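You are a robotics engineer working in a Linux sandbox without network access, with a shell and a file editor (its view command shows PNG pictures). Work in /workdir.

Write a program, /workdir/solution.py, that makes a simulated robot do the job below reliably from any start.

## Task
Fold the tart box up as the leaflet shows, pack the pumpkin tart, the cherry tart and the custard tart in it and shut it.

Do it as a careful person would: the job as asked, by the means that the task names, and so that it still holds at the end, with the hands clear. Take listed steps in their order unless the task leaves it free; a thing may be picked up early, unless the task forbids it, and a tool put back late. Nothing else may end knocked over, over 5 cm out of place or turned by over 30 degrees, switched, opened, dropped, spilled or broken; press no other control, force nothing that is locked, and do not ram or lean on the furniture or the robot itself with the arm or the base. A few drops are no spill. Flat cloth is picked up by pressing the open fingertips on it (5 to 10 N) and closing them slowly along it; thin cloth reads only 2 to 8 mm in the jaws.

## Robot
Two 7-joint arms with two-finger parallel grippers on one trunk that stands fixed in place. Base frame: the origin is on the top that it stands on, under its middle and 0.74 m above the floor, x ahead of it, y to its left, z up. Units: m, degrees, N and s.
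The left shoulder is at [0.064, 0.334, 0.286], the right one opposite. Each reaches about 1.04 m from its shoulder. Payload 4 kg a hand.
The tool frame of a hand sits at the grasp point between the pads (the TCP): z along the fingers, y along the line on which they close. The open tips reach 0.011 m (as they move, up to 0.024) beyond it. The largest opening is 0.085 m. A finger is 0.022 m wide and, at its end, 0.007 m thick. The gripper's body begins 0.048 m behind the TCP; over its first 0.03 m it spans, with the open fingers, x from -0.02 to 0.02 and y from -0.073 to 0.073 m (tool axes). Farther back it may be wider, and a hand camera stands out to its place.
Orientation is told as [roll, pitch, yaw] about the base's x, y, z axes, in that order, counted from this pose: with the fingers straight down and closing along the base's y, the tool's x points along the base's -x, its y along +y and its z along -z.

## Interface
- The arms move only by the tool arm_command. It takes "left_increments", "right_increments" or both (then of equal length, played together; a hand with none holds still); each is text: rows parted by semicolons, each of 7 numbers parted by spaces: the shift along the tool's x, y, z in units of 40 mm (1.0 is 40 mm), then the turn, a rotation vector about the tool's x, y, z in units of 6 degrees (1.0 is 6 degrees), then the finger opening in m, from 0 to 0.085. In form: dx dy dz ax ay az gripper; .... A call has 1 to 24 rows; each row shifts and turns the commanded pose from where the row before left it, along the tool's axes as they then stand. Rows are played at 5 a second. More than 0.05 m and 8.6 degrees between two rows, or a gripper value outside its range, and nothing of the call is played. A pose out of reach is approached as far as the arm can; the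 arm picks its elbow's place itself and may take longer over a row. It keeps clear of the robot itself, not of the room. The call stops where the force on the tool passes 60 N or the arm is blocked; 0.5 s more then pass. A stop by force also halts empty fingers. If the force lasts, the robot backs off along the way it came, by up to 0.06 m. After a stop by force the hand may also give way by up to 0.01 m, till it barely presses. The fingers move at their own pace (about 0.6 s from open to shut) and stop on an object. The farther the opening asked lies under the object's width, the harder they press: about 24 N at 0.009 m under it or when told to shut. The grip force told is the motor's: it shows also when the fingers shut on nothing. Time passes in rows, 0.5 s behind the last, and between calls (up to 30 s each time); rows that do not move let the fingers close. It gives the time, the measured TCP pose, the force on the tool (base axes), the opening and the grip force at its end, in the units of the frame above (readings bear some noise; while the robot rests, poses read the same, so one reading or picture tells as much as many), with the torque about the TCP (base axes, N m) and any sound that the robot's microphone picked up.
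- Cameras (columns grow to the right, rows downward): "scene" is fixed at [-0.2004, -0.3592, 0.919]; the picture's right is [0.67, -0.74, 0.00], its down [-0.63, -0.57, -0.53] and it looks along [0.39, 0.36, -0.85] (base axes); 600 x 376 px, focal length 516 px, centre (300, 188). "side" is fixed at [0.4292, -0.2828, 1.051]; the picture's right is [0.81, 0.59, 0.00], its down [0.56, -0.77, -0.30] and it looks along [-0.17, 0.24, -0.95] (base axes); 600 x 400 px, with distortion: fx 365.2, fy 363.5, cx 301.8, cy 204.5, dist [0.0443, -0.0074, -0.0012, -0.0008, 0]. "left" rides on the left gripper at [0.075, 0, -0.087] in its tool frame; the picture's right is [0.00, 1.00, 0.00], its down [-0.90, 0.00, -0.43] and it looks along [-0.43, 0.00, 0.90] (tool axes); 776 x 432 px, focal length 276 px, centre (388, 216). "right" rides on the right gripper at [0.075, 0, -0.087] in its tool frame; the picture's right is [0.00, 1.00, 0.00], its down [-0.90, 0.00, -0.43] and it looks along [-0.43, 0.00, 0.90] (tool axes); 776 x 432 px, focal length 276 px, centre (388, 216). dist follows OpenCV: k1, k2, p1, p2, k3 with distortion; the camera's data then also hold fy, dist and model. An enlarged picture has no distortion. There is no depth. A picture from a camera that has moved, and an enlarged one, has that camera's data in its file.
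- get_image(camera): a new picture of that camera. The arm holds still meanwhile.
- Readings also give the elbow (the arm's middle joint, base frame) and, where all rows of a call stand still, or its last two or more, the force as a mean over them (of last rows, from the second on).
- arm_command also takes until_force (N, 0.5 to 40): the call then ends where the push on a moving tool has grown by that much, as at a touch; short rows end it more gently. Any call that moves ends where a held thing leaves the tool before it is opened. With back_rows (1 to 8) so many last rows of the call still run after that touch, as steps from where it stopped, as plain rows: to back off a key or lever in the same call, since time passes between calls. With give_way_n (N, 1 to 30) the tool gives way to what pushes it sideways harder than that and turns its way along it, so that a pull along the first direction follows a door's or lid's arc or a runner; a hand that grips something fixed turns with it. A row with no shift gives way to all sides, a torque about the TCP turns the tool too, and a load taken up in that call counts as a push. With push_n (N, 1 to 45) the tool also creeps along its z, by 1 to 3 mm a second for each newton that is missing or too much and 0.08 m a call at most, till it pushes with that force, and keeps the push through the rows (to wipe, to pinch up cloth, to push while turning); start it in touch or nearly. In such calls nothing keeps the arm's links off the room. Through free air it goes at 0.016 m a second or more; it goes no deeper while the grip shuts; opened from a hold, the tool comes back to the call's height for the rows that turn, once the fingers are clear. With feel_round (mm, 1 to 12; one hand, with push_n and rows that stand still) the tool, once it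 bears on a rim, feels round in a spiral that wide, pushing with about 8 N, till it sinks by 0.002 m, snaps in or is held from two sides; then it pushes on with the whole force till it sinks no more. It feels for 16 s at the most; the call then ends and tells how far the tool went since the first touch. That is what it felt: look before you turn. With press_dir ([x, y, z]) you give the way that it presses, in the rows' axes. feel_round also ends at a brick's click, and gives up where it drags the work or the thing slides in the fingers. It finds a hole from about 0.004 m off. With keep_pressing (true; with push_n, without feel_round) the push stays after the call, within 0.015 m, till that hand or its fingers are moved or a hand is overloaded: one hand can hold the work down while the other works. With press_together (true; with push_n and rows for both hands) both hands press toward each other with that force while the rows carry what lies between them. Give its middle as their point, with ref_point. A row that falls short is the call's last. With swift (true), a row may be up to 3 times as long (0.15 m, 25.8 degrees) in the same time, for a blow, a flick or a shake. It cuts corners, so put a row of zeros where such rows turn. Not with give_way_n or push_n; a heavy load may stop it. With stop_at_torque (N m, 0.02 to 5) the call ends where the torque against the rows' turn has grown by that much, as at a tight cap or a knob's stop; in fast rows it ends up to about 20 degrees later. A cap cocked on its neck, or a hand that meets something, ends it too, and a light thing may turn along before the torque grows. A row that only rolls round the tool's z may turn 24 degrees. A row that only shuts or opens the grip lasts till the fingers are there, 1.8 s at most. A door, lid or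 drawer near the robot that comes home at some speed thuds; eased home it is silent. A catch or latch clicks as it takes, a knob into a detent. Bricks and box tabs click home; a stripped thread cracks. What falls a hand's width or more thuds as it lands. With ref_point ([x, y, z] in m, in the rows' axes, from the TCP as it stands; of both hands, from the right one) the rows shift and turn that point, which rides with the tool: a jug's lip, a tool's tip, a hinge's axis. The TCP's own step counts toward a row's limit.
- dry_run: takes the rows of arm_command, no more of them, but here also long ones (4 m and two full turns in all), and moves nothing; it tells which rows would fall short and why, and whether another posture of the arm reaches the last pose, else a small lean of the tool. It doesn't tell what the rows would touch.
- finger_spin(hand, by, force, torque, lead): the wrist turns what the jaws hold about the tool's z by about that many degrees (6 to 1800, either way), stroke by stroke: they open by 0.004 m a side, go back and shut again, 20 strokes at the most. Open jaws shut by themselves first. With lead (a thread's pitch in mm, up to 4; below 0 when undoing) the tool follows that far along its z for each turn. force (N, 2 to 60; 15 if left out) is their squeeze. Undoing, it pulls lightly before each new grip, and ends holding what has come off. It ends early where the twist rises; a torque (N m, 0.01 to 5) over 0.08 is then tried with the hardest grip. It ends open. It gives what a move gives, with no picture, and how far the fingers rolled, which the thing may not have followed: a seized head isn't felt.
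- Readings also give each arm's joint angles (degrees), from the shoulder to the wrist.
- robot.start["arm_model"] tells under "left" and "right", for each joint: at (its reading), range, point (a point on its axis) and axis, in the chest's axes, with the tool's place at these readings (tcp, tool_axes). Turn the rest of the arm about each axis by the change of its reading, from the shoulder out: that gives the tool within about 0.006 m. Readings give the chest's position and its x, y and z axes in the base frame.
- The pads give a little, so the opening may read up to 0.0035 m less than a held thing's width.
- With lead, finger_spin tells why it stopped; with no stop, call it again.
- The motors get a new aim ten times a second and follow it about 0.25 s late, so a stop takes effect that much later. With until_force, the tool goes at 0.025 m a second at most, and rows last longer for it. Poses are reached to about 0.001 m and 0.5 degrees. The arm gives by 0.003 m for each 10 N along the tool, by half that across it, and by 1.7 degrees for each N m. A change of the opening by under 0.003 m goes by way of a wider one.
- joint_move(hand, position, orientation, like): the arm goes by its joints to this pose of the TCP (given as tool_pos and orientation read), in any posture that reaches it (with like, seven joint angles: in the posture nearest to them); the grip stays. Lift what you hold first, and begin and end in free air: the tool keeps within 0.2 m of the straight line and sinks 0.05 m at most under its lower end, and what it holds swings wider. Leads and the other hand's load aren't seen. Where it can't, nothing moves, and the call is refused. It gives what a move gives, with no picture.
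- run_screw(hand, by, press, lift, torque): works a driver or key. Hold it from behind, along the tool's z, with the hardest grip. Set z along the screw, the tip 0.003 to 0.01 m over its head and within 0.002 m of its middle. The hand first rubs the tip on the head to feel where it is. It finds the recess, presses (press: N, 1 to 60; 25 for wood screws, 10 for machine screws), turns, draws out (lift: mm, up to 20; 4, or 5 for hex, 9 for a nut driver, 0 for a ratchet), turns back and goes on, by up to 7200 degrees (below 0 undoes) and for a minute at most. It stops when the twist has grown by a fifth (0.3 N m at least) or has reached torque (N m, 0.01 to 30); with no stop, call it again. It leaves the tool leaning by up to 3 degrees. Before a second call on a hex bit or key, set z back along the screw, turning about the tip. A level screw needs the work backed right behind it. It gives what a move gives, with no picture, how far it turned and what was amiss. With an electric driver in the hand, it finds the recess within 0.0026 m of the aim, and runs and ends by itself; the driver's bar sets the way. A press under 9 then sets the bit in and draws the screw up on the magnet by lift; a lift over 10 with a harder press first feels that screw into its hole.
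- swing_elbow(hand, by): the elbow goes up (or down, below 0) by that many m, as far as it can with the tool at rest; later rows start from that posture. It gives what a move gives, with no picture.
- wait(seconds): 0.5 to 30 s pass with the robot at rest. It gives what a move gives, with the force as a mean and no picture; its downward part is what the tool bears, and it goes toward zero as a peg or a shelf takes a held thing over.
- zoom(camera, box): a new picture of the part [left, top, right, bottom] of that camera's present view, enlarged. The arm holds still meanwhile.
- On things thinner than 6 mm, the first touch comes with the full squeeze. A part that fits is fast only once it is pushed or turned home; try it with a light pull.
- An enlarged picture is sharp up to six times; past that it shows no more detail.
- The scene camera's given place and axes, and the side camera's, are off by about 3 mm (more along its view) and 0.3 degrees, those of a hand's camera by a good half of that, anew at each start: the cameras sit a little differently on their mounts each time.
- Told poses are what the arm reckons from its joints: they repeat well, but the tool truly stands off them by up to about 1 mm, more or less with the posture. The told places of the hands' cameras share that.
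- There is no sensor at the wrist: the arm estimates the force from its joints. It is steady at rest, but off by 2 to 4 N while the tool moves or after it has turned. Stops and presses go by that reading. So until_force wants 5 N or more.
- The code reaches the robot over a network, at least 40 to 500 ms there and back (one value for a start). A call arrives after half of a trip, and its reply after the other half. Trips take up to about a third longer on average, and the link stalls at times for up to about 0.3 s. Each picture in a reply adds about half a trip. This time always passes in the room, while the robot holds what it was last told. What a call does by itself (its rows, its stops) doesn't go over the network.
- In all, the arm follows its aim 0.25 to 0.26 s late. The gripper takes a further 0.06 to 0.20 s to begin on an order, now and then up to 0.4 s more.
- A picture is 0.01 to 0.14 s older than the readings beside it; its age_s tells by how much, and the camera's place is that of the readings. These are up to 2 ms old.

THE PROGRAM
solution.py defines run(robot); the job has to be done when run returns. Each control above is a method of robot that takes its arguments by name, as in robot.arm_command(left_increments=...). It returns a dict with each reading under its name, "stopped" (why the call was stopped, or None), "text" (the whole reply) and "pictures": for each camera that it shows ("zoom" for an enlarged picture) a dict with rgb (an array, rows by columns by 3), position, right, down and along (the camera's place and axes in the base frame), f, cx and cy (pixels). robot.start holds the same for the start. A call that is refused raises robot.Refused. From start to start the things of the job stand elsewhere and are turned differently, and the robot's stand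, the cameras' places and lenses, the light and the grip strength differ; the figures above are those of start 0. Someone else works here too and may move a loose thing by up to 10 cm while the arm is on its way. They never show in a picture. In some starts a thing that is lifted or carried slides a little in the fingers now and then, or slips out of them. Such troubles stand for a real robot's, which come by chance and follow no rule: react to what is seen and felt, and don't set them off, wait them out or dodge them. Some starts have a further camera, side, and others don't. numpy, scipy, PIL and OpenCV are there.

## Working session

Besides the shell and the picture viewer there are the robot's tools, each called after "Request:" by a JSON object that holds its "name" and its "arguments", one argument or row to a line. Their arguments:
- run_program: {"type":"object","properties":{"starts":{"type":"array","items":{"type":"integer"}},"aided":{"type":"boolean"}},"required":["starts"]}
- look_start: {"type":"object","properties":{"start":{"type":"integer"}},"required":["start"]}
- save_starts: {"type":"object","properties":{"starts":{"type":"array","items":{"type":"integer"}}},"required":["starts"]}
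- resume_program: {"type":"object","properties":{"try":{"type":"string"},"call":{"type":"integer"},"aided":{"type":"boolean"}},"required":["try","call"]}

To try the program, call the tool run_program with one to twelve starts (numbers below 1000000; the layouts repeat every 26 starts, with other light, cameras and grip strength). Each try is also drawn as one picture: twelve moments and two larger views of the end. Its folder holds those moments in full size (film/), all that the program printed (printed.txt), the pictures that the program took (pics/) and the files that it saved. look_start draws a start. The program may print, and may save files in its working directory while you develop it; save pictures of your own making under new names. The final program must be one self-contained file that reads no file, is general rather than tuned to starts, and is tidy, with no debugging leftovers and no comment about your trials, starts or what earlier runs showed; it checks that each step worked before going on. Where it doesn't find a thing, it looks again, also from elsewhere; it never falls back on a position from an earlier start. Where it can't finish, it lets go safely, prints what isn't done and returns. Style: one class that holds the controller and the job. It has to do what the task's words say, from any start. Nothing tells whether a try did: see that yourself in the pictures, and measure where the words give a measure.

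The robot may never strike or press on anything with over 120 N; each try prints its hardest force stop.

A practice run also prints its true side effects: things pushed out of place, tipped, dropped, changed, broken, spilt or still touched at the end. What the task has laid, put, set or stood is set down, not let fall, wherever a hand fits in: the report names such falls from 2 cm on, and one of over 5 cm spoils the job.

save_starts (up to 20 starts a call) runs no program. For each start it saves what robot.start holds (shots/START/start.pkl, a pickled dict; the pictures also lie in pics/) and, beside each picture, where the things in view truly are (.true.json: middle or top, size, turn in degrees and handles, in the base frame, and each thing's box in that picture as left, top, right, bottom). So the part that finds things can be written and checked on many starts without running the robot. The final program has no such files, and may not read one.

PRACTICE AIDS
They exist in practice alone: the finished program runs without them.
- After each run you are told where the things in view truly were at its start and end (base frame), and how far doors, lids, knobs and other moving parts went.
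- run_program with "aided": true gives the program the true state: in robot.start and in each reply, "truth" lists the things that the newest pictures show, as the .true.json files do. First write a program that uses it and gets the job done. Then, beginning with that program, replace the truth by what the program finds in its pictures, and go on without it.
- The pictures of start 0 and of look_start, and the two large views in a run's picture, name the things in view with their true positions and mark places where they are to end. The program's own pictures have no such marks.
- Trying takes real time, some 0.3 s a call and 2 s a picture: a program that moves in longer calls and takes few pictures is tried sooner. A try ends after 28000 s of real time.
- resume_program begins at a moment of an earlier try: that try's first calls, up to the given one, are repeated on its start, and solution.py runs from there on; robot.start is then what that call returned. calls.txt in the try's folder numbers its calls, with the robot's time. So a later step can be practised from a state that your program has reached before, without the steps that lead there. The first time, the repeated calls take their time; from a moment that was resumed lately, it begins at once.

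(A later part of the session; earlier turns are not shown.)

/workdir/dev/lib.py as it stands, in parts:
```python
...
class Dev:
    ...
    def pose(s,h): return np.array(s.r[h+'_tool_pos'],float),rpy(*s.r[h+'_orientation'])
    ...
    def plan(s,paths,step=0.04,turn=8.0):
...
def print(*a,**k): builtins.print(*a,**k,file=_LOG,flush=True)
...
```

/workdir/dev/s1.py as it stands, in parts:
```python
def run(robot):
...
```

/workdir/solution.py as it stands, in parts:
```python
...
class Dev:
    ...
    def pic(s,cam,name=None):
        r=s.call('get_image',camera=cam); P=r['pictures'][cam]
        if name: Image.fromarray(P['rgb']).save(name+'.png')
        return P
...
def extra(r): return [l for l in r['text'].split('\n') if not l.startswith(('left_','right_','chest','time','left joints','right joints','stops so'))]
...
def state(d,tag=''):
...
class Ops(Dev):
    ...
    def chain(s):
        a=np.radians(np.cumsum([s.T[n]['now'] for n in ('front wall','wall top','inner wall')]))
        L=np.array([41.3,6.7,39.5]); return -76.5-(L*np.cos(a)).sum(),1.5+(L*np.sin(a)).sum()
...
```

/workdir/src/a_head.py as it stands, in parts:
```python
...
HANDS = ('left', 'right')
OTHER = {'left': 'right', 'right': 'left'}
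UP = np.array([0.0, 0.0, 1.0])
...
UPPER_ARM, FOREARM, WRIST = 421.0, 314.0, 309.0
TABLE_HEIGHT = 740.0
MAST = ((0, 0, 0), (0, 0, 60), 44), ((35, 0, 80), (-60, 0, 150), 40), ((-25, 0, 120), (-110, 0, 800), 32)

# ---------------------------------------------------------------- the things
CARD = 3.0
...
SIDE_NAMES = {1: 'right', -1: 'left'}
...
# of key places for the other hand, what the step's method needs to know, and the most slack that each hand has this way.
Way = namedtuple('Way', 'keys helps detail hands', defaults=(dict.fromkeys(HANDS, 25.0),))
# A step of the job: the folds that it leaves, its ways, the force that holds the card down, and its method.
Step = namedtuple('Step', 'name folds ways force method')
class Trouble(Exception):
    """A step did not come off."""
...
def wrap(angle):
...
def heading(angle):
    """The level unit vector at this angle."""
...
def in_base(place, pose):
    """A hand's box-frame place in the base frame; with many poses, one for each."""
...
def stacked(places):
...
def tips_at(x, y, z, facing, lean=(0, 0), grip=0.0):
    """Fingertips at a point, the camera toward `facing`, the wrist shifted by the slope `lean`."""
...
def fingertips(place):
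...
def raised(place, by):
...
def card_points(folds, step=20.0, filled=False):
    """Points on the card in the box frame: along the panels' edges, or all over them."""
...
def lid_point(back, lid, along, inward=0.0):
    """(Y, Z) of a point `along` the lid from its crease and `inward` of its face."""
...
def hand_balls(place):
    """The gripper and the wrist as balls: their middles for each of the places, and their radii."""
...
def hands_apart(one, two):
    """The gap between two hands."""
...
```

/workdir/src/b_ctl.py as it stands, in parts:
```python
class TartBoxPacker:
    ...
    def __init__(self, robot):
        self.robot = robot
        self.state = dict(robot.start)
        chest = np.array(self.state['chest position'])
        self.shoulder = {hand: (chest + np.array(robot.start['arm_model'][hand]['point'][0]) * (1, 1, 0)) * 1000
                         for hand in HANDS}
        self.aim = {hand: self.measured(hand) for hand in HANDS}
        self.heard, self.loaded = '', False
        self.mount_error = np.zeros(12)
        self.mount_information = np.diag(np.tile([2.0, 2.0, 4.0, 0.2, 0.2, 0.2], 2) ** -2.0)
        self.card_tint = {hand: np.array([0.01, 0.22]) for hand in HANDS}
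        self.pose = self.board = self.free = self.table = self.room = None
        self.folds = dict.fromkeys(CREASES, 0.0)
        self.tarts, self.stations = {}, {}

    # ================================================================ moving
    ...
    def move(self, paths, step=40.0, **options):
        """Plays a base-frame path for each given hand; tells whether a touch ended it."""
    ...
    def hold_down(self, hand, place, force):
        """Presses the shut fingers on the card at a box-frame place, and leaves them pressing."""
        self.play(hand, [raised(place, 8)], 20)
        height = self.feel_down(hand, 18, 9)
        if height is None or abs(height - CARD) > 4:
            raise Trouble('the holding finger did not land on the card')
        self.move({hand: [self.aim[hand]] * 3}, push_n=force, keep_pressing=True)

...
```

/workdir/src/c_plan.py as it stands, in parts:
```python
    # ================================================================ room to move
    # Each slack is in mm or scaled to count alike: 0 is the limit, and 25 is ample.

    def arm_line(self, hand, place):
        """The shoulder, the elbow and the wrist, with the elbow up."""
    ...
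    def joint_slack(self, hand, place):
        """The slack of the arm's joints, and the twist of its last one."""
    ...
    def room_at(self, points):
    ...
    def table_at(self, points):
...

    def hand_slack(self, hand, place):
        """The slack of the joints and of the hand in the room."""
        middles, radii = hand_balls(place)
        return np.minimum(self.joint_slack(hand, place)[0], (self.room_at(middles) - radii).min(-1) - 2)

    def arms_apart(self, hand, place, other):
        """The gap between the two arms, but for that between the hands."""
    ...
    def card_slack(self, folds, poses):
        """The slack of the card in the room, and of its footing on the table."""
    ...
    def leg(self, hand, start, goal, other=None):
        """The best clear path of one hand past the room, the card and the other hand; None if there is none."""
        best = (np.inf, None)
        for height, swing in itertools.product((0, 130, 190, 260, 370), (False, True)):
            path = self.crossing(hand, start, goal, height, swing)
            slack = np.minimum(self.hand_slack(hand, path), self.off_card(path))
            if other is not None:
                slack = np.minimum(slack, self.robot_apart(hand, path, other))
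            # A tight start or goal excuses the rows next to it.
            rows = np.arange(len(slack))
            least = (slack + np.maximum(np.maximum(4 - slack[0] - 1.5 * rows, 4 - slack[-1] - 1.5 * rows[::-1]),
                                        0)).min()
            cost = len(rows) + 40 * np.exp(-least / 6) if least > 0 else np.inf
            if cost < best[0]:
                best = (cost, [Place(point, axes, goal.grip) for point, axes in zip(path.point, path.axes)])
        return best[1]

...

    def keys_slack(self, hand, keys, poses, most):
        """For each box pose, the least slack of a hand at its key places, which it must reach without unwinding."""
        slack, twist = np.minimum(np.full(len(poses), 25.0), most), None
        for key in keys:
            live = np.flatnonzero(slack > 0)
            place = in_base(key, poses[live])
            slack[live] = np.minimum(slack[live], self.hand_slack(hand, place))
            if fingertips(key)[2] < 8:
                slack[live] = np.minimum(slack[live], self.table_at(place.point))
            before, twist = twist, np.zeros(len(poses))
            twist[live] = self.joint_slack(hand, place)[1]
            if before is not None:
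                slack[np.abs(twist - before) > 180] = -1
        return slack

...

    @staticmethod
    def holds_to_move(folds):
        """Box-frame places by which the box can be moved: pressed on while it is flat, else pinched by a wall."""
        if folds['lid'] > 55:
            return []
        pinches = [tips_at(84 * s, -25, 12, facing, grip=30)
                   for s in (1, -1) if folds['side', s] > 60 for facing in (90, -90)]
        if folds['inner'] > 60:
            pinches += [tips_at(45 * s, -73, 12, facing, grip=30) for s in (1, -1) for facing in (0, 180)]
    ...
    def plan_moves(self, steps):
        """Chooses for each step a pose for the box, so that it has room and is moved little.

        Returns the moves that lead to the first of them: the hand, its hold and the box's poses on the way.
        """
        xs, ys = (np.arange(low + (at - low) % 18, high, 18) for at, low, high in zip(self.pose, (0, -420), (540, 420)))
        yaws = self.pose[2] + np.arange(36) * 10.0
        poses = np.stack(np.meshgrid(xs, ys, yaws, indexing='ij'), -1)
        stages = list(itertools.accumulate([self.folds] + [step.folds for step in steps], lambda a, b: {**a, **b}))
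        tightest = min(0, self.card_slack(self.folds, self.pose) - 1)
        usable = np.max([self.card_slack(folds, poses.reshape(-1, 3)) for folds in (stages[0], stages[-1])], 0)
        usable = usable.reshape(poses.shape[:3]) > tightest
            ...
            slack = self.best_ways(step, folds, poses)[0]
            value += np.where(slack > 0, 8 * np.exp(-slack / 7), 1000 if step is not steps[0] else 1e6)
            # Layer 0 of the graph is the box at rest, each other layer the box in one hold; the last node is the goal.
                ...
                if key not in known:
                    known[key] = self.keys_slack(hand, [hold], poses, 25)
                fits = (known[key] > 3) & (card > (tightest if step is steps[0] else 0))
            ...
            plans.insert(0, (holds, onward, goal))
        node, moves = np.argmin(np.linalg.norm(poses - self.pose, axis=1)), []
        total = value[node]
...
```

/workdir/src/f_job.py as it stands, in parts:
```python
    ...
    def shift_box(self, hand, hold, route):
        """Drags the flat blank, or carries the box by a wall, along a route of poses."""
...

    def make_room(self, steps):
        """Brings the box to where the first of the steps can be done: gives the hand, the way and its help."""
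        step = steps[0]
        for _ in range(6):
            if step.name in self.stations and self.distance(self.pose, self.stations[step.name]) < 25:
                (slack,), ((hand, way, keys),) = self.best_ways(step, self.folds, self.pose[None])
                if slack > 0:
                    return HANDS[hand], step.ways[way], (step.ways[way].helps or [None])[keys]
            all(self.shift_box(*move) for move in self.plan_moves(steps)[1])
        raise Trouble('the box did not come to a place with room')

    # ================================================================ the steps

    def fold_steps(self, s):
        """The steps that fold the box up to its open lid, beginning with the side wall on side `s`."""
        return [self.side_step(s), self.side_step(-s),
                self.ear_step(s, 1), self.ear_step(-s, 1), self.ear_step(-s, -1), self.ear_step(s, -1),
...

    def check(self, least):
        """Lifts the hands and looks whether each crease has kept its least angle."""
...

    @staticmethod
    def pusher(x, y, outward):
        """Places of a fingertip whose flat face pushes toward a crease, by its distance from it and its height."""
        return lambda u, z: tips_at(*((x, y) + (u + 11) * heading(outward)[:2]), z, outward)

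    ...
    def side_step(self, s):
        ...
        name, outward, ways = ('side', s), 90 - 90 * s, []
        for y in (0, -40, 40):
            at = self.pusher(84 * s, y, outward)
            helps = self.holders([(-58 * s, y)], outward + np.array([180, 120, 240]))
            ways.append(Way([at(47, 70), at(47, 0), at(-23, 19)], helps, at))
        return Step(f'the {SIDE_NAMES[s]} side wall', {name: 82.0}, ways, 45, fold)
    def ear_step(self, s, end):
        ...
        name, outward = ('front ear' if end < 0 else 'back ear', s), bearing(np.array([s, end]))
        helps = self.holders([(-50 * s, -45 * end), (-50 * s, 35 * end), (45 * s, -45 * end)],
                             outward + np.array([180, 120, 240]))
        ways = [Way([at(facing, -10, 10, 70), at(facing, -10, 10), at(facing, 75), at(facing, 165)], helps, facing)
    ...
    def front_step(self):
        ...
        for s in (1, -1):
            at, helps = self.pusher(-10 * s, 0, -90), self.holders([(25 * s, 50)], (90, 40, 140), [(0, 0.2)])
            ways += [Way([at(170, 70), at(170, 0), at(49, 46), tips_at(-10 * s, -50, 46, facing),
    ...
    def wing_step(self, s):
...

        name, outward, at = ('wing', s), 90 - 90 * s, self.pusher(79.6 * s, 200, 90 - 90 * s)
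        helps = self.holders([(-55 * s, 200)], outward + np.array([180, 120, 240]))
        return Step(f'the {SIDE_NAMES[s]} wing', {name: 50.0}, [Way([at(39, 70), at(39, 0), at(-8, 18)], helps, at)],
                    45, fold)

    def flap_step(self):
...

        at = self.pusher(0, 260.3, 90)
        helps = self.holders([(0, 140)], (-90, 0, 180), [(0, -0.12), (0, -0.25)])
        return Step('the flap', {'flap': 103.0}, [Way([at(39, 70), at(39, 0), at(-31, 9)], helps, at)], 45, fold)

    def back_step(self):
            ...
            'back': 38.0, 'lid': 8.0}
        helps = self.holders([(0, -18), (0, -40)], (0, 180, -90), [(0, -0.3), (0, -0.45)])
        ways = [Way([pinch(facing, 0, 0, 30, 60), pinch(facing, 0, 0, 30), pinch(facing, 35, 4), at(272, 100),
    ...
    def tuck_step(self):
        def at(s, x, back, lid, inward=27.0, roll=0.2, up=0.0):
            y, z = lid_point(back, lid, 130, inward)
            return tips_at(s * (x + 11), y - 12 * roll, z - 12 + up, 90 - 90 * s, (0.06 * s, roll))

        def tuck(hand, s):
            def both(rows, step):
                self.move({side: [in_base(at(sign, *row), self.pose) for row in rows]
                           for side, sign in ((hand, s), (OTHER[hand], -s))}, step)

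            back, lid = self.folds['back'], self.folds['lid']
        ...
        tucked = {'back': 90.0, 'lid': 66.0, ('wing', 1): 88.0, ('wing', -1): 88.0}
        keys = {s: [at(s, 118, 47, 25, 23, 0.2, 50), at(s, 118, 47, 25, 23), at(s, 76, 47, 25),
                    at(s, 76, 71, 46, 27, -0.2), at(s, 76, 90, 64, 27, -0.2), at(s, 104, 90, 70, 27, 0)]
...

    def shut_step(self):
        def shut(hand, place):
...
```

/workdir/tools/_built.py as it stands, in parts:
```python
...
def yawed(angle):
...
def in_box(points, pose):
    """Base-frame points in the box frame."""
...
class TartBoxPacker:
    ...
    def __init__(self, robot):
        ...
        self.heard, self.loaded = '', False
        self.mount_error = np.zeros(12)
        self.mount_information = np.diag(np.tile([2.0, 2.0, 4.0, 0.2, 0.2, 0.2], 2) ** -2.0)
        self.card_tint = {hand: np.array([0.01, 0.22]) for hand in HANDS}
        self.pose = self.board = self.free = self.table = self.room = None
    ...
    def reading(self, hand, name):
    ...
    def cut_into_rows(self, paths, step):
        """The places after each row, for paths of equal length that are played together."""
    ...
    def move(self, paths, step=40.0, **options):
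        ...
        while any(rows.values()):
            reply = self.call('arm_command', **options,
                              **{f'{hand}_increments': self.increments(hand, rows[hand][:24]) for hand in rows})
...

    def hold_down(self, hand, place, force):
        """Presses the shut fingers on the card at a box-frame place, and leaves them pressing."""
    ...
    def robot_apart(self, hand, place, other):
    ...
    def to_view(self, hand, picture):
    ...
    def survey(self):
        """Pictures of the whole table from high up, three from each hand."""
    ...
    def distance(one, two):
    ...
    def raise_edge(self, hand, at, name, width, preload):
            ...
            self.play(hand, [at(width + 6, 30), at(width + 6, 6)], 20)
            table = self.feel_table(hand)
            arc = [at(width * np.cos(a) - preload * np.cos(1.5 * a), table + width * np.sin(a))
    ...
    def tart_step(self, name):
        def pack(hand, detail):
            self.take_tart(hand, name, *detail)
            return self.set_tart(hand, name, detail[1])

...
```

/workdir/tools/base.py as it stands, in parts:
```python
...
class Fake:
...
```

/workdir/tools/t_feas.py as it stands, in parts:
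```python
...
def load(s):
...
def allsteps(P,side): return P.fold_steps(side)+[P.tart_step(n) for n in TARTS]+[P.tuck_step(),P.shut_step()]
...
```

```bash
cd /workdir; python - <<'E'
import re
def sub(f,a,b,n=1):
    s=open(f).read(); assert s.count(a)>=1,(f,a); open(f,'w').write(s.replace(a,b) if n==0 else s.replace(a,b,n))
def between(f,a,b,new):
    s=open(f).read(); i=s.index(a); j=s.index(b,i) if b else len(s); open(f,'w').write(s[:i]+new+s[j:])
open('/workdir/tools/ed.py','w').write('''def sub(f,a,b,n=1):
    f='/workdir/src/'+f if not f.startswith('/') else f
    s=open(f).read(); assert s.count(a)>=1,(f,a); assert n==0 or s.count(a)==n,(f,a,s.count(a)); open(f,'w').write(s.replace(a,b))
def between(f,a,b,new):
    f='/workdir/src/'+f if not f.startswith('/') else f
    s=open(f).read(); i=s.index(a); j=s.index(b,i+1) if b else len(s); open(f,'w').write(s[:i]+new+s[j:])
''')
between('src/c_plan.py','    def keys_slack(','    @staticmethod\n    def holds_to_move','''    def keys_slack(self, hand, keys, poses, most, least=LEAST_SLACK):
        """For each box pose, the slack of a hand at its key places, which it must reach without unwinding.

        The slack is at most `most`, and is not worked out further once it is down to `least`.
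        """
        slack, twist = np.minimum(np.full(len(poses), AMPLE_SLACK), most), np.full(len(poses), np.nan)
        for key in keys:
            live = np.flatnonzero(slack > least)
            place = in_base(key, poses[live])
            joints, turned = self.joint_slack(hand, place)
            slack[live] = np.minimum(slack[live], np.where(np.abs(turned - twist[live]) > 180, -np.inf, joints))
            twist[live] = turned
            if fingertips(key)[2] < 8:
                slack[live] = np.minimum(slack[live], self.table_at(place.point))
        for key in keys:
            live = np.flatnonzero(slack > least)
            slack[live] = np.minimum(slack[live], self.room_slack(in_base(key, poses[live])))
        return slack

    def best_ways(self, step, folds, poses):
        """For each box pose, the best slack for a step and what gives it: the numbers of hand, way and help."""
        best, choice = np.full(len(poses), LEAST_SLACK), np.zeros((len(poses), 3), int)
        card = np.minimum(self.card_slack(folds, poses), self.card_slack({**folds, **step.folds}, poses))
        walls = card_points(folds, 10, filled=True)
        walls = spatial.KDTree(np.vstack([walls[walls[:, 2] > 12], 1000 * UP]))
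        for w, way in enumerate(step.ways):
            caps = [min(2 * hands_apart(stacked(way.keys), stacked(keys * len(way.keys))).min() + 6, 99) if False else
                    self.help_slack(way.keys, keys, walls if step.force else None) for keys in way.helps]
            for h, hand in enumerate(HANDS):
                own = self.keys_slack(hand, way.keys, poses, np.minimum(card, way.hands[hand]), best)
                for k, keys in enumerate(way.helps or [None]):
                    live = np.flatnonzero(np.minimum(own, caps[k] if keys else np.inf) > best)
                    slack = own[live]
                    if keys and live.size:
                        slack = self.keys_slack(OTHER[hand], keys, poses[live], np.minimum(slack, caps[k]), best[live])
                        live, slack = live[slack > best[live]], slack[slack > best[live]]
                        for key in way.keys if live.size else ():
                            slack = np.minimum(slack, self.arms_apart(hand, in_base(key, poses[live]),
                                                                      in_base(keys[-1], poses[live])))
                    choice[live[slack > best[live]]] = h, w, k
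                    best[live] = np.maximum(best[live], slack)
        return best, choice

    @staticmethod
    def help_slack(work, keys, walls):
        """The slack of the helping hand from the working one; if it holds the card down, from the walls too."""
        slack = 2 * min(hands_apart(stacked(work), key).min() for key in keys) + 6
        if walls is None:
            return slack
        middles, radii = hand_balls(stacked(keys))
        lean = np.linalg.norm(keys[-1].axes[:2, 2])
        return min(slack, 3 * (walls.query(middles)[0] - radii).min() + 12, AMPLE_SLACK - 25 * lean)

''')
s=open('src/c_plan.py').read()
s=s.replace('''            caps = [min(2 * hands_apart(stacked(way.keys), stacked(keys * len(way.keys))).min() + 6, 99) if False else
                    self.help_slack(way.keys, keys, walls if step.force else None) for keys in way.helps]''','''            caps = [self.help_slack(way.keys, keys, walls if step.force else None) for keys in way.helps]''')
s=s.replace('''    def hand_slack(self, hand, place):
        """The slack of the joints and of the hand in the room."""
        middles, radii = hand_balls(place)
        return np.minimum(self.joint_slack(hand, place)[0], (self.room_at(middles) - radii).min(-1) - 2)
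''','''    def room_slack(self, place):
        middles, radii = hand_balls(place)
        return (self.room_at(middles) - radii).min(-1) - 2

    def hand_slack(self, hand, place):
        return np.minimum(self.joint_slack(hand, place)[0], self.room_slack(place))
''')
s=s.replace("    # Each slack is in mm or scaled to count alike: 0 is the limit, and 25 is ample.\n","    # Each slack is in mm, or scaled to count alike.\n")
s=s.replace("np.where(slack > 0, 8 * np.exp(-slack / 7), 1000 if step is not steps[0] else 1e6)","np.where(slack > LEAST_SLACK, 8 * np.exp(-slack / 7), 1000 if step is not steps[0] else 1e6)")
s=s.replace("self.keys_slack(hand, [hold], poses, 25)","self.keys_slack(hand, [hold], poses, AMPLE_SLACK)")
s=s.replace('''        Returns the moves that lead to the first of them: the hand, its hold and the box's poses on the way.
''','''        Gives the plan's cost and, for each step, the pose before it and the moves that lead on from there: the hand,
        its hold and the box's poses on the way.
''')
i=s.index("        node, moves = np.argmin(")
s=s[:i]+'''        node, plan = np.argmin(np.linalg.norm(poses - self.pose, axis=1)), {}
        total = value[node]
        for step, (holds, onward, goal) in zip(steps, plans):
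            route = [node]
            while onward[route[-1]] != goal:
                route.append(onward[route[-1]])
            plan[step.name] = poses[node], [(*holds[layer - 1], poses[np.array(list(part)) % count])
                                            for layer, part in itertools.groupby(route, lambda n: n // count) if layer]
            node = route[-1]
        return total, plan

'''
open('src/c_plan.py','w').write(s)
sub('src/a_head.py',"TABLE_HEIGHT = 740.0\n","TABLE_HEIGHT = 740.0\nLEAST_SLACK, AMPLE_SLACK = -5.0, 25.0\n")
sub('src/a_head.py',"dict.fromkeys(HANDS, 25.0)","dict.fromkeys(HANDS, AMPLE_SLACK)")
sub('src/b_ctl.py',"self.tarts, self.stations = {}, {}","self.tarts, self.plan = {}, {}")
sub('src/b_ctl.py',"push_n=force, keep_pressing=True)","push_n=force, keep_pressing=True,\n                  press_dir=(-UP @ self.aim[hand].axes).tolist())")
between('src/f_job.py','    def make_room(','    # ================================================================ the steps','''    def make_room(self, steps):
        """Brings the box to where the first of the steps can be done: gives the hand, the way and its help."""
        step = steps[0]
        for _ in range(5):
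            if step.name not in self.plan or self.distance(self.pose, self.plan[step.name][0]) > 25:
                cost, self.plan = self.plan_moves(steps)
                if cost >= 1e6:
                    break
            if all(self.shift_box(*move) for move in self.plan.pop(step.name)[1]):
                (slack,), ((hand, way, keys),) = self.best_ways(step, self.folds, self.pose[None])
                if slack > LEAST_SLACK:
                    self.plan[step.name] = self.pose, []
                    return HANDS[hand], step.ways[way], (step.ways[way].helps or [None])[keys]
        raise Trouble('the box did not come to a place with room')

''')
between('src/f_job.py','    @staticmethod\n    def holders(','    def check(','''    @staticmethod
    def holders(spots, away, facings=(0, 60, -60), leans=(0, 0.3)):
        """The key places, hover and touch, of each way to hold the card down; `away` is the bearing from the work."""
        slopes = [lean * heading(away + angle)[:2] for lean in leans for angle in ((0, 55, -55) if lean else (0,))]
        places = [tips_at(*spot, CARD, away + facing, slope) for slope in slopes for spot in spots for facing in facings]
        return [[raised(place, 70), place] for place in places]

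''')
sub('src/f_job.py','''    def pusher(x, y, outward):
        """Places of a fingertip whose flat face pushes toward a crease, by its distance from it and its height."""
        return lambda u, z: tips_at(*((x, y) + (u + 11) * heading(outward)[:2]), z, outward)''','''    def pusher(x, y, outward, spin=0):
        """Places of a fingertip whose flat face pushes toward a crease, by its distance from it and its height."""
        return lambda u, z: tips_at(*((x, y) + (u + 11) * heading(outward)[:2]), z, outward + spin)''')
sub('src/f_job.py','''        for y in (0, -40, 40):
            at = self.pusher(84 * s, y, outward)
            helps = self.holders([(-58 * s, y)], outward + np.array([180, 120, 240]))
''','''        for spin, y in itertools.product((0, 180), (0, -50, 50)):
            at, helps = self.pusher(84 * s, y, outward, spin), self.holders([(-56 * s, y)], outward + 180)
''')
sub('src/f_job.py','''        helps = self.holders([(-50 * s, -45 * end), (-50 * s, 35 * end), (45 * s, -45 * end)],
                             outward + np.array([180, 120, 240]))''','''        helps = self.holders([(-48 * s, -42 * end)], outward + 180)''')
sub('src/f_job.py',"self.holders([(25 * s, 50)], (90, 40, 140), [(0, 0.2)])","self.holders([(25 * s, 50)], 90, leans=(0.2, 0.35))")
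sub('src/f_job.py','''        name, outward, at = ('wing', s), 90 - 90 * s, self.pusher(79.6 * s, 200, 90 - 90 * s)
        helps = self.holders([(-55 * s, 200)], outward + np.array([180, 120, 240]))
        return Step(f'the {SIDE_NAMES[s]} wing', {name: 50.0}, [Way([at(39, 70), at(39, 0), at(-8, 18)], helps, at)],
                    45, fold)''','''        name, outward, ways = ('wing', s), 90 - 90 * s, []
        for spin, y in itertools.product((0, 180), (200, 175, 228)):
            at, helps = self.pusher(79.6 * s, y, outward, spin), self.holders([(-53 * s, y)], outward + 180)
            ways.append(Way([at(39, 70), at(39, 0), at(-8, 18)], helps, at))
        return Step(f'the {SIDE_NAMES[s]} wing', {name: 50.0}, ways, 45, fold)''')
sub('src/f_job.py','''        at = self.pusher(0, 260.3, 90)
        helps = self.holders([(0, 140)], (-90, 0, 180), [(0, -0.12), (0, -0.25)])
        return Step('the flap', {'flap': 103.0}, [Way([at(39, 70), at(39, 0), at(-31, 9)], helps, at)], 45, fold)''','''        ways = []
        for x in (0, -45, 45):
            at, helps = self.pusher(x, 260.3, 90), self.holders([(x, 140)], -90, leans=(0.2, 0.35))
            ways.append(Way([at(39, 70), at(39, 0), at(-31, 9)], helps, at))
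        return Step('the flap', {'flap': 103.0}, ways, 45, fold)''')
sub('src/f_job.py',"self.holders([(0, -18), (0, -40)], (0, 180, -90), [(0, -0.3), (0, -0.45)])","self.holders([(0, -18), (0, -35)], -90, (0, 90, -90), (0.3, 0.45))")
sub('src/f_job.py','''        def at(s, x, back, lid, inward=27.0, roll=0.2, up=0.0):
            y, z = lid_point(back, lid, 130, inward)
            return tips_at(s * (x + 11), y - 12 * roll, z - 12 + up, 90 - 90 * s, (0.06 * s, roll))

        def tuck(hand, s):
            def both(rows, step):
                self.move({side: [in_base(at(sign, *row), self.pose) for row in rows]
                           for side, sign in ((hand, s), (OTHER[hand], -s))}, step)
''','''        def at(s, facing, x, back, lid, inward=27.0, roll=0.2, up=0.0):
            y, z = lid_point(back, lid, 130, inward)
            return tips_at(s * (x + 11), y - 12 * roll, z - 12 + up, facing, (0.06 * s, roll))

        def tuck(hand, facings):
            def both(rows, step):
                self.move({side: [in_base(at(s, facings[s], *row), self.pose) for row in rows]
                           for side, s in ((hand, 1), (OTHER[hand], -1))}, step)
''')
between('src/f_job.py',"        keys = {s: [at(s, 118","    def shut_step",'''        rows = [(118, 47, 25, 23, 0.2, 50), (118, 47, 25, 23), (76, 47, 25), (76, 71, 46, 27, -0.2),
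                (76, 90, 64, 27, -0.2), (104, 90, 70, 27, 0)]
        ways = [Way([at(1, one, *row) for row in rows], [[at(-1, two, *row) for row in rows]], {1: one, -1: two})
                for one, two in ((0, 180), (0, 0), (180, 180))]
        return Step('the wings', tucked, ways, 0, tuck)

''')
sub('src/f_job.py',"        self.stations = {}\n","")
E
cd tools; cat > t_feas2.py <<'E'
from t_feas import *
for s in map(int,sys.argv[1:]):
    P=load(s); t=time.time(); c=[P.plan_moves(P.fold_steps(k)[:2])[0] for k in (1,-1)]; side=(1,-1)[np.argmin(c)]; t1=time.time()
    steps=allsteps(P,side); total,plan=P.plan_moves(steps)
    folds=dict(P.folds); out=[]
    for st in steps:
        p,moves=plan[st.name]
        for h,k,r in moves: p=r[-1]; out.append(f'\n      -{h[0]}{len(r)}-> ({p[0]:.0f},{p[1]:.0f},{wrap(p[2]):.0f}) ')
        b,c_=P.best_ways(st,folds,p[None]); folds={**folds,**st.folds}
        out.append(f'{st.name[4:14]}:{b[0]:.0f}{"LR"[c_[0,0]]}{c_[0,1]}.{c_[0,2]}')
    print(s,np.round(c),P.pose,'%.1fs %.1fs total %.1f'%(t1-t,time.time()-t1,total),' '.join(out))
E
(python t_feas2.py 0 1 19 22 > /tmp/a.txt 2>&1 &  python t_feas2.py 7 4 8 5 >/tmp/b.txt 2>&1; wait); cat /tmp/a.txt /tmp/b.txt | cut -c1-220
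```

```text
0 [5. 5.] [212.36  99.88  54.42] 6.4s 16.0s total 15.1 
      -r7-> (320,46,54)  right side:23L0.1 left side :14R5.3 right back:25L1.0 left back :25R1.0 left front:25R0.0 right fron:25L0.0 
      -r4-> (356,10,24)  front wall:15R0.8 right wing:25L0.0 left wing:25R1.0 
      -r3-> (356,10,4)  flap:20L2.1 back wall:13L0.27 lid:25L0.0 pumpkin ta:25L0.0 cherry tar:25L0.0 custard ta:25L0.0 wings:25L1.0 lid shut:25L0.0
1 [4. 4.] [ 123.22  177.3  -169.25] 7.5s 28.3s total 22.0 
      -r9-> (249,87,-169)  right side:19R1.0 left side :23L1.2 right back:25R3.0 
      -r8-> (267,-39,171)  left back :21R1.1 left front:18R3.3 right fron:25L0.0 front wall:15L3.4 right wing:18L1.9 left wing:25R1.0 
      -r10-> (357,123,171)  flap:20R0.2 back wall:15R1.18 lid:18R0.0 pumpkin ta:20R2.0 
      -r16-> (231,87,21)  cherry tar:20L2.0 custard ta:8L0.0 wings:25L1.0 lid shut:25L0.0
19 [10.  7.] [206.64 198.62 148.24] 6.3s 16.9s total 23.4 left side :6L0.7 
      -r13-> (423,235,78)  right side:23L2.1 left back :25R1.0 right back:25L1.0 right fron:25L3.1 
      -r6-> (351,253,118)  left front:25L1.0 front wall:20L0.2 
      -r17-> (315,91,-42)  left wing:23L0.0 right wing:18R3.9 flap:20L0.1 back wall:15L0.30 
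      -r3-> (315,127,-62)  lid:23L0.0 
      -r10-> (351,181,28)  pumpkin ta:20L2.0 cherry tar:25L0.0 custard ta:25L0.0 wings:25L1.0 lid shut:25L0.0
22 [1000002.       6.] [171.91 139.81  78.7 ] 4.9s 13.4s total 35.4 left side :10R4.11 
      -r13-> (190,140,-21)  right side:18L0.6 
      -r10-> (172,-22,-11)  left back :13R4.7 
      -r10-> (226,104,-51)  right back:24L1.0 right fron:13R0.9 left front:24R4.0 
      -r4-> (190,140,-81)  front wall:15R1.0 
      -r11-> (10,176,-121)  left wing:18R2.9 
      -r4-> (10,158,-91)  right wing:17R5.9 flap:20L2.2 back wall:12R1.18 lid:10R0.0 
      -r16-> (280,122,-151)  pumpkin ta:25L0.0 cherry tar:25L0.0 custard ta:25R0.0 wings:25R2.0 lid shut:25L0.0
7 [     15. 1000007.] [ 113.62  178.38 -131.45] 4.4s 10.7s total 47.6 
      -r3-> (150,214,-131)  right side:6R5.9 
      -r31-> (132,124,129)  left side :15L0.6 right back:18R1.3 
      -r4-> (186,88,119)  left back :10R1.9 
      -r3-> (150,106,129)  left front:25L0.2 
      -r11-> (330,160,119)  right fron:9L0.2 front wall:20L0.2 
      -r14-> (186,-2,19)  right wing:13R1.8 left wing:17R4.9 
      -r11-> (312,142,89)  flap:20R0.8 back wall:15R0.24 
      -r4-> (330,196,119)  lid:24R0.0 pumpkin ta:20L3.0 cherry tar:25L1.0 
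      -r9-> (276,160,39)  custard ta:20L2.0 wings:13L1.0 lid shut:25L0.0
4 [5. 5.] [ 182.35 -108.86  132.06] 8.5s 22.3s total 21.3 
      -r6-> (236,-19,132)  right side:17R0.6 left side :19R0.1 
      -r5-> (254,-37,172)  right back:18L0.11 left back :25R0.1 left front:25L0.1 right fron:22L0.0 front wall:15L3.4 right wing:16L1.9 
      -l19-> (236,-109,-8)  left wing:20R2.0 flap:20L2.1 back wall:15L0.24 
      -r8-> (236,17,-48)  lid:21R0.0 pumpkin ta:13R0.0 cherry tar:25L0.0 custard ta:25L0.0 wings:16R1.0 lid shut:25L0.0
8 [13. 13.] [ 184.7  -138.97  154.59] 4.2s 16.7s total 47.7 
      -r2-> (185,-157,155)  right side:6L2.6 left side :6R1.0 
      -l12-> (257,-247,45)  right back:18L1.6 
      -l15-> (257,-175,-175)  left back :22R4.0 
      -r3-> (221,-139,-175)  left front:8R3.11 
      -l4-> (275,-157,175)  right fron:25L3.0 front wall:17L1.14 
      -l11-> (95,-157,-85)  right wing:19R2.0 left wing:23L2.0 
      -l11-> (275,-85,-165)  flap:20R0.1 back wall:15R1.30 
      -l16-> (257,-139,45)  lid:14L0.0 pumpkin ta:25L0.0 
      -l6-> (185,-85,-5)  cherry tar:24R0.0 custard ta:20R3.0 wings:18R1.0 lid shut:25L0.0
5 [4. 4.] [318.83 125.12  71.5 ] 5.5s 16.5s total 15.1 
      -r4-> (373,125,71)  right side:23L0.1 left side :17R1.0 right back:18L2.0 left back :25R1.0 left front:25R0.0 right fron:25L0.0 
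      -r15-> (247,179,-69)  front wall:20R1.2 right wing:25R1.0 left wing:25L1.0 
      -r8-> (373,89,1)  flap:14L0.1 back wall:15L0.24 lid:25L0.0 pumpkin ta:25L0.0 cherry tar:25L0.0 custard ta:25L0.0 wings:25L0.0 lid shut:25L0.0
```

```bash
cd /workdir/tools; cat > t_flow.py <<'E'
from t_feas import *
import inspect,os
class Dry(M.TartBoxPacker):
    T=0; pics=0; cur=''
    def call(s,name,**a):
        if name=='wait': s.T+=a['seconds']
        elif name=='arm_command': s.T+=0.9+0.2*(1+max(v.count(';') for k,v in a.items() if 'incr' in k))
        return {'stopped':None,'text':''}
    def measured(s,h):
        if not hasattr(s,'aim'): return super().measured(h)
        p=s.aim[h]; return p._replace(grip=52.4 if p.grip==48 else p.grip)
    def move(s,paths,step=40.,**o):
        rows=s.cut_into_rows(paths,step); n=len(next(iter(rows.values()))); S={h:stacked(rows[h]) if h in rows else stacked([s.aim[h]]*n) for h in HANDS}
        w={'apart':s.robot_apart('left',S['left'],S['right']).min()}
        for h in rows: w[h+'j']=s.joint_slack(h,S[h])[0].min(); w[h+'r']=s.room_slack(S[h]).min()
        bad={k:round(float(v)) for k,v in w.items() if v<-3}
        if bad: print('   ',s.cur,[f.function for f in inspect.stack()[1:4]],bad)
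        return super().move(paths,step,**o)
    def feel_down(s,h,d,f):
        who=inspect.stack()[1].function; z={'hold_down':3,'feel_table':0,'take_tart':10,'set_tart':5,'shut':41,'fold':41}[who]
        s.T+=2; s.aim[h]=raised(s.aim[h],z-fingertips(s.aim[h])[2]); return z
    def look(s,*w): s.pics+=2; s.T+=.6; return 0
    def look_for_tart(s,h,n): s.pics+=1; return np.zeros(3)
    def take_stock(s):
        for h,side in zip(HANDS,(1,-1)): s.aim[h]=tips_at(340,side*160,335,-side*90,-.25*heading(-side*90)[:2])
    def plan_moves(s,steps):
        f=f'/tmp/plan_{s.s}_{len(steps)}_{steps[0].name}_{s.pose.round()}.pkl'
        if not os.path.exists(f): pickle.dump(super().plan_moves(steps),open(f,'wb'))
        return pickle.load(open(f,'rb'))
    def attempt(s,steps): s.cur=steps[0].name; return super().attempt(steps)
for k in map(int,sys.argv[1:]):
    P=Dry(Fake(pickle.load(open(f'/workdir/shots/{k}/start.pkl','rb')))); P.__dict__.update(pickle.load(open(f'/workdir/data/map{k}.pkl','rb'))); P.s=k
    t=time.time(); print('start',k); P.run(); print('  T %.0f pics %d cpu %.0f'%(P.T,P.pics,time.time()-t))
E
rm -f /tmp/plan_*; (python t_flow.py 0 > /tmp/a.txt 2>&1 &  python t_flow.py 7 >/tmp/b.txt 2>&1; wait); cat /tmp/a.txt /tmp/b.txt | cut -c1-200 | tail -60
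```

```text
start 0
    the left front ear ['travel', 'attempt', 'attempt'] {'apart': -4}
    the left front ear ['travel', 'attempt', 'attempt'] {'apart': -4}
    the pumpkin tart ['take_tart', 'pack', 'attempt'] {'leftr': -6}
    the pumpkin tart ['take_tart', 'pack', 'attempt'] {'leftr': -18}
    the pumpkin tart ['set_grip', 'take_tart', 'pack'] {'leftr': -24}
    the cherry tart ['take_tart', 'pack', 'attempt'] {'leftr': -6}
    the cherry tart ['take_tart', 'pack', 'attempt'] {'leftr': -18}
    the cherry tart ['set_grip', 'take_tart', 'pack'] {'leftr': -24}
    the custard tart ['take_tart', 'pack', 'attempt'] {'leftr': -6}
    the custard tart ['take_tart', 'pack', 'attempt'] {'leftr': -18}
    the custard tart ['set_grip', 'take_tart', 'pack'] {'leftr': -24}
  T 511 pics 102 cpu 31
start 7
    the right side wall ['travel', 'travel_alone', 'shift_box'] {'rightr': -21}
    the right front ear ['travel', 'attempt', 'attempt'] {'apart': -54}
    the right front ear ['travel', 'attempt', 'attempt'] {'apart': -54}
    the lid ['travel', 'travel_alone', 'shift_box'] {'apart': -67}
    the lid ['travel', 'travel_alone', 'shift_box'] {'apart': -66}
    the pumpkin tart ['take_tart', 'pack', 'attempt'] {'leftr': -6}
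    the pumpkin tart ['take_tart', 'pack', 'attempt'] {'leftr': -18}
    the pumpkin tart ['set_grip', 'take_tart', 'pack'] {'leftr': -24}
    the pumpkin tart ['carry', 'set_tart', 'pack'] {'leftr': -6}
    the cherry tart ['take_tart', 'pack', 'attempt'] {'leftr': -6}
    the cherry tart ['take_tart', 'pack', 'attempt'] {'leftr': -18}
    the cherry tart ['set_grip', 'take_tart', 'pack'] {'leftr': -24}
    the custard tart ['take_tart', 'pack', 'attempt'] {'leftr': -6}
    the custard tart ['take_tart', 'pack', 'attempt'] {'leftr': -18}
    the custard tart ['set_grip', 'take_tart', 'pack'] {'leftr': -24}
    the custard tart ['carry', 'set_tart', 'pack'] {'leftr': -6}
    the wings ['both', 'tuck', 'attempt'] {'apart': -9}
    the lid shut ['travel', 'travel_alone', 'attempt'] {'apart': -25}
    the lid shut ['travel', 'travel_alone', 'attempt'] {'apart': -25, 'rightr': -5}
  T 675 pics 126 cpu 24
```

```bash
cd /workdir; ls runs/045_start7 runs/045_start7/pics | head -30; python - <<'E'
import pickle
D=pickle.load(open('/workdir/runs/045_start7/survey.pkl','rb'))
print(list(D['T'])); print(D['T']['tart box']); print(D['T']['left side'])
E
grep -n "truth" dev/lib.py dev/s1.py | head
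```

```text
runs/045_start7:
calls.txt
film
film.png
log.txt
pics
printed.txt
solution.py
survey.pkl

runs/045_start7/pics:
000_left.json
000_left.png
000_right.json
000_right.png
000_scene.json
000_scene.png
000_side.json
000_side.png
004_left.json
004_left.png
005_right.json
005_right.png
008_left.json
008_left.png
009_right.json
009_right.png
011_left.json
011_left.png
012_right.json
['tart box', 'pumpkin tart', 'inside', 'cherry tart', 'custard tart', 'leaflet', 'tart board', 'left lid wing', 'lid flap', 'lid', 'left back ear', 'back wall', 'right lid wing', 'right back ear', 'left side', 'right side', 'left front ear']
{'name': 'tart box', 'centre': [0.114, 0.179, 0.002], 'size': [0.168, 0.153, 0.003], 'yaw': -132.0, 'tilt': 0, 'foot_top_z': [0.0, 0.003], 'at': 22.1}
{'name': 'tart box left side', 'centre': [0.184, 0.258, 0.002], 'moves': 'turns', 'axis': [0.75, -0.66, 0.0], 'pivot': [0.17, 0.242, 0.002], 'now': 0.0, 'shut_open': [90.0, 0.0], 'at': 22.1}
dev/lib.py:24:        if r.get('truth'):
dev/lib.py:25:            for t in r['truth']: s.T[t['name'].replace('tart box ','')]=dict(t,at=s.r['time'])
```

```bash
cd /workdir; python - <<'E'
import sys; sys.path.insert(0,'tools')
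from ed import *
between('c_plan.py',"            # A tight start or goal excuses","            cost = len(rows)",'''            # A tight start or goal excuses the rows next to it.
            rows = np.arange(len(slack))
            excuse = np.maximum(4 - slack[0] - 1.5 * rows, min(4 - slack[-1], 12) - 1.5 * rows[::-1])
            least = (slack + excuse.clip(0)).min()
''')
sub('c_plan.py','''                        for key in way.keys if live.size else ():
                            slack = np.minimum(slack, self.arms_apart(hand, in_base(key, poses[live]),
                                                                      in_base(keys[-1], poses[live])))''','''                        for pair in itertools.zip_longest(way.keys, keys, fillvalue=keys[-1]) if live.size else ():
                            slack = np.minimum(slack, self.arms_apart(hand, *(in_base(key, poses[live]) for key in pair)))''')
E
cat > dev/devsub.py <<'E'


import pickle, time, traceback, inspect, os
np.set_printoptions(precision=1, suppress=True, linewidth=250)
TN = {'left side': ('side', -1), 'right side': ('side', 1), 'left front ear': ('front ear', -1), 'right front ear': ('front ear', 1),
      'left back ear': ('back ear', -1), 'right back ear': ('back ear', 1), 'front wall': 'front', 'wall top': 'rim', 'inner wall': 'inner',
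      'back wall': 'back', 'lid': 'lid', 'left lid wing': ('wing', -1), 'right lid wing': ('wing', 1), 'lid flap': 'flap'}
SH = {n: (n if isinstance(n, str) else ''.join(w[0] for w in n[0].split()) + '+-'[n[1] < 0]) for n in CREASES}
def fl(f, names=None): return ' '.join(f'{SH[n]}={f[n]:.0f}' for n in (CREASES if names is None else names) if n in f and (names is not None or abs(f[n]) > 2.5))
def true_pose(T):
    b = T['tart box']; A = []; Bq = []
    for n, l in (('left side', (-84, 0)), ('right side', (84, 0)), ('front wall', (0, -76.5)), ('back wall', (0, 76.5))):
        if n in T: A.append(l); Bq.append(np.array(T[n]['pivot'][:2]) * 1000)
    A = np.array(A + [(0, 0)], float); Bq = np.array(Bq + [np.array(b['centre'][:2]) * 1000]); a = np.radians(b['yaw']); A0 = A - A.mean(0); B0 = Bq - Bq.mean(0)
    r = A0 @ np.array([[np.cos(a), np.sin(a)], [-np.sin(a), np.cos(a)]]); a += (r[:, 0] * B0[:, 1] - r[:, 1] * B0[:, 0]).sum() / ((A0 ** 2).sum() + 3400)
    c = Bq.mean(0) - A.mean(0) @ np.array([[np.cos(a), np.sin(a)], [-np.sin(a), np.cos(a)]])
    return np.array([*c, np.degrees(a)])


class Dev(TartBoxPacker):
    def __init__(s, robot):
        s.n = 0; s.T = {}; s.recs = []; s.metas = {}; s.lf = open('log.txt', 'w'); s.tf = open('trace.txt', 'w'); s.t0 = time.time(); s.cur = ''
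        super().__init__(robot)
    def log(s, *a):
        print(f'[{s.n} t{s.state["time"]:.0f}]', *a, file=s.lf, flush=True); print('##', *a, file=s.tf, flush=True)
    def call(s, name, **a):
        try: r = super().call(name, **a)
        except s.robot.Refused as e:
            s.n += 1; s.log('REFUSED', name, str(e)[:300]); raise
        s.n += 1
        if name != 'get_image': s.T = {}
        for t in r.get('truth') or []:
            if name == 'get_image': s.T[t['name'].replace('tart box ', '')] = t
        who = [f.function for f in inspect.stack(0)[1:7] if f.function not in ('move', 'play', 'call', 'attempt', 'run')][:2]
        out = []
        for h in HANDS:
            if f'{h}_increments' in a or a.get('hand') == h or name == 'wait':
                m = s.measured(h); p = fingertips(m); F = s.reading(h, 'force')
                if s.pose is not None: p = in_box(p, s.pose); F = F @ yawed(s.pose[2])
                el = s.reading(h, 'elbow') * 1000 - s.arm_line(h, m)[1]
                out.append(f'{h[0]} {p} F{F} g{m.grip:.1f} el{np.linalg.norm(el):.0f}')
        note = ' | '.join(l for l in r['text'].split('\n') if re.search('stopped|reach|heard|short|fell|slid', l))[:260]
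        if name != 'get_image': print(s.n, f't{r["time"]:.0f}', '<'.join(who), *out, note, file=s.tf, flush=True)
        if re.search('heard', note): s.log('heard', note[note.index('heard'):][:60])
        return r
    def snap(s, hand):
        pic = s.call('get_image', camera=hand)['pictures'][hand]; v = s.to_view(hand, pic)
        s.metas[id(v.colour)] = dict(n=s.n, hand=hand, pic={k: x for k, x in pic.items() if k != 'rgb'},
                                     r={k: x for k, x in s.state.items() if k.startswith(('left_', 'right_', 'time'))}, T=dict(s.T))
        return v
    def dump(s):
        pickle.dump(s.recs, open('recs.pkl', 'wb'))
        pickle.dump({k: getattr(s, k) for k in KEEP}, open(f'state.pkl', 'wb'))
    def truth(s):
        pose = true_pose(s.T) if 'tart box' in s.T else None
        return pose, {TN[n]: float(t['now']) for n, t in s.T.items() if n in TN}
    def see_box(s, views, worked):
        rec = dict(step=s.cur, views=[s.metas[id(v.colour)] for v in views], pose=s.pose.copy(), folds=dict(s.folds), worked=worked,
                   err=s.mount_error.copy(), info=s.mount_information.copy(), tint=dict(s.card_tint), tarts=dict(s.tarts))
        tp, tf = s.truth(); rec.update(tp=tp, tf=tf, T=dict(s.T)); s.recs.append(rec)
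        pose, folds = super().see_box(views, worked)
        if tp is not None:
            d = pose - tp; d[2] = wrap(d[2]); tp[2] = pose[2] - d[2]; mv = tp - rec['pose']
            s.log(f'  look moved{mv} viserr{d}', fl({n: folds[n] - tf[n] for n in tf if abs(folds[n] - tf[n]) > 3}), '| true', fl(tf, worked) if worked else '',
                  f'tilt {s.T["tart box"]["tilt"]}' if s.T['tart box'].get('tilt') else '')
            if USE_TRUTH: return tp, {**folds, **tf}
        else: s.log(f'  look moved{pose - rec["pose"]}', fl(folds, worked), getattr(s, 'dbg', ''))
        return pose, folds
    def take_stock(s):
        super().take_stock(); s.log('stock', s.pose, 'board', s.board, {k: v[:2] for k, v in s.tarts.items()})
        pickle.dump({k: getattr(s, k) for k in KEEP}, open('map.pkl', 'wb'))
    def plan_moves(s, steps):
        t = time.time(); total, plan = super().plan_moves(steps)
        s.log(f'plan {len(steps)} cost {total:.1f} moves {sum(len(m) for _, m in plan.values())} {time.time() - t:.0f}s'); return total, plan
    def shift_box(s, hand, hold, route):
        s.log('shift', hand, fingertips(hold)[:2], 'to', route[-1]); return super().shift_box(hand, hold, route)
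    def make_room(s, steps):
        hand, way, keys = r = super().make_room(steps)
        s.log('  way', hand, [w is way for w in steps[0].ways].index(True), [k is keys for k in way.helps].index(True) if keys else '',
              'slack %.0f' % s.best_ways(steps[0], s.folds, s.pose[None])[0][0]); return r
    def attempt(s, steps):
        s.cur = steps[0].name; s.log('STEP', s.cur); s.dump()
        pickle.dump({k: getattr(s, k) for k in KEEP + ('aim', 'plan')}, open(f'state{s.n}.pkl', 'wb')) if SAVE_STATES else 0
        try: ok = super().attempt(steps)
        except Trouble as e:
            s.log('TROUBLE', e, '<'.join(f'{f.name}' for f in traceback.extract_tb(e.__traceback__)[:1:-1][:4])); s.bad += 1
            if s.bad > MAX_BAD: raise SystemExit
            raise
        if not ok:
            s.log('FAILED', fl(s.folds)); s.bad += 1
            if s.bad > MAX_BAD: raise SystemExit
        return ok
    bad = 0


KEEP = ('pose', 'board', 'tarts', 'free', 'table', 'room', 'folds', 'mount_error', 'mount_information', 'card_tint')
SAVE_STATES = False


def run(robot):
    P = Dev(robot)
    try: P.run()
    except SystemExit: P.log('gave up')
    except Exception: P.log('CRASH', traceback.format_exc()[-900:])
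    P.log('END', fl(P.folds), 'real %.0f' % (time.time() - P.t0)); P.dump()
E
cat > tools/build.sh <<'E'
#!/bin/bash
# build.sh final | dev USE_TRUTH MAX_BAD [extra.py]
cd /workdir
if [ "$1" = final ]; then cat src/[a-z]_*.py > solution.py
else (cat src/[a-y]_*.py dev/devsub.py; echo "USE_TRUTH=${2:-0}; MAX_BAD=${3:-3}"; [ -n "$4" ] && cat $4) > solution.py; fi
python -c "import ast;ast.parse(open('solution.py').read())" && wc -l solution.py
E
chmod +x tools/build.sh; cd tools; rm -f /tmp/plan_*; (python t_flow.py 0 1 19 4 25 > /tmp/a.txt 2>&1 &  python t_flow.py 7 22 8 5 >/tmp/b.txt 2>&1; wait); cat /tmp/a.txt /tmp/b.txt | grep -v "'pack'" | cut -c1-200 | tail -60
```

```text
the pumpkin tart: the hands found no clear path
the pumpkin tart: the hands found no clear path
the pumpkin tart: the hands found no clear path
the pumpkin tart: the hands found no clear path
Not done: the pumpkin tart, the cherry tart, the custard tart, the wings, the lid shut
  T 453 pics 90 cpu 52
start 19
    the left side wall ['travel', 'attempt', 'attempt'] {'rightr': -21}
    the right back ear ['play', 'hold_down', 'attempt'] {'apart': -4}
    the right back ear ['hold_down', 'attempt', 'attempt'] {'apart': -7}
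    the right back ear ['play', 'fold', 'attempt'] {'apart': -5}
  T 598 pics 110 cpu 28
start 4
Traceback (most recent call last):
  File "/workdir/tools/t_flow.py", line 33, in <module>
    t=time.time(); print('start',k); P.run(); print('  T %.0f pics %d cpu %.0f'%(P.T,P.pics,time.time()-t))
                                     ~~~~~^^
  File "/workdir/tools/_built.py", line 1556, in run
    if self.attempt(steps):
       ~~~~~~~~~~~~^^^^^^^
  File "/workdir/tools/t_flow.py", line 30, in attempt
    def attempt(s,steps): s.cur=steps[0].name; return super().attempt(steps)
                                                      ~~~~~~~~~~~~~~~^^^^^^^
  File "/workdir/tools/_built.py", line 1542, in attempt
    return step.method(hand, way.detail)
           ~~~~~~~~~~~^^^^^^^^^^^^^^^^^^
  File "/workdir/tools/_built.py", line 1416, in pack
    self.take_tart(hand, name, *detail)
    ~~~~~~~~~~~~~~^^^^^^^^^^^^^^^^^^^^^
  File "/workdir/tools/_built.py", line 1429, in take_tart
    places, slack = self.grasps(hand, self.tarts[name], lean)
                                      ~~~~~~~~~~^^^^^^
KeyError: 'cherry'
start 7
    the right side wall ['travel', 'travel_alone', 'shift_box'] {'rightr': -21}
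  T 672 pics 126 cpu 26
start 22
the custard tart: the tart cannot be taken this way
the custard tart: the tart cannot be taken this way
the custard tart: the tart cannot be taken this way
the custard tart: the tart cannot be taken this way
Not done: the custard tart, the wings, the lid shut
  T 607 pics 114 cpu 27
start 8
    the right back ear ['lift_hands', 'shift_box', '<genexpr>'] {'apart': -12}
    the right back ear ['travel', 'attempt', 'attempt'] {'apart': -12}
    the left back ear ['travel', 'travel_alone', 'shift_box'] {'apart': -6}
    the left back ear ['travel', 'travel_alone', 'shift_box'] {'apart': -7}
    the left back ear ['lift_hands', 'shift_box', '<genexpr>'] {'apart': -8}
    the left back ear ['travel', 'attempt', 'attempt'] {'apart': -8}
the left front ear: the idle hand found no place out of the way
the left front ear: the idle hand found no place out of the way
the left front ear: the idle hand found no place out of the way
the left front ear: the idle hand found no place out of the way
Not done: the left front ear, the right front ear, the front wall, the right wing, the left wing, the flap, the back wall, the lid, the pumpkin tart, the cherry tart, the custard tart, the wings, the 
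  T 185 pics 44 cpu 36
start 5
    the left front ear ['travel', 'attempt', 'attempt'] {'apart': -4}
    the left front ear ['travel', 'attempt', 'attempt'] {'apart': -4}
  T 552 pics 102 cpu 26
```

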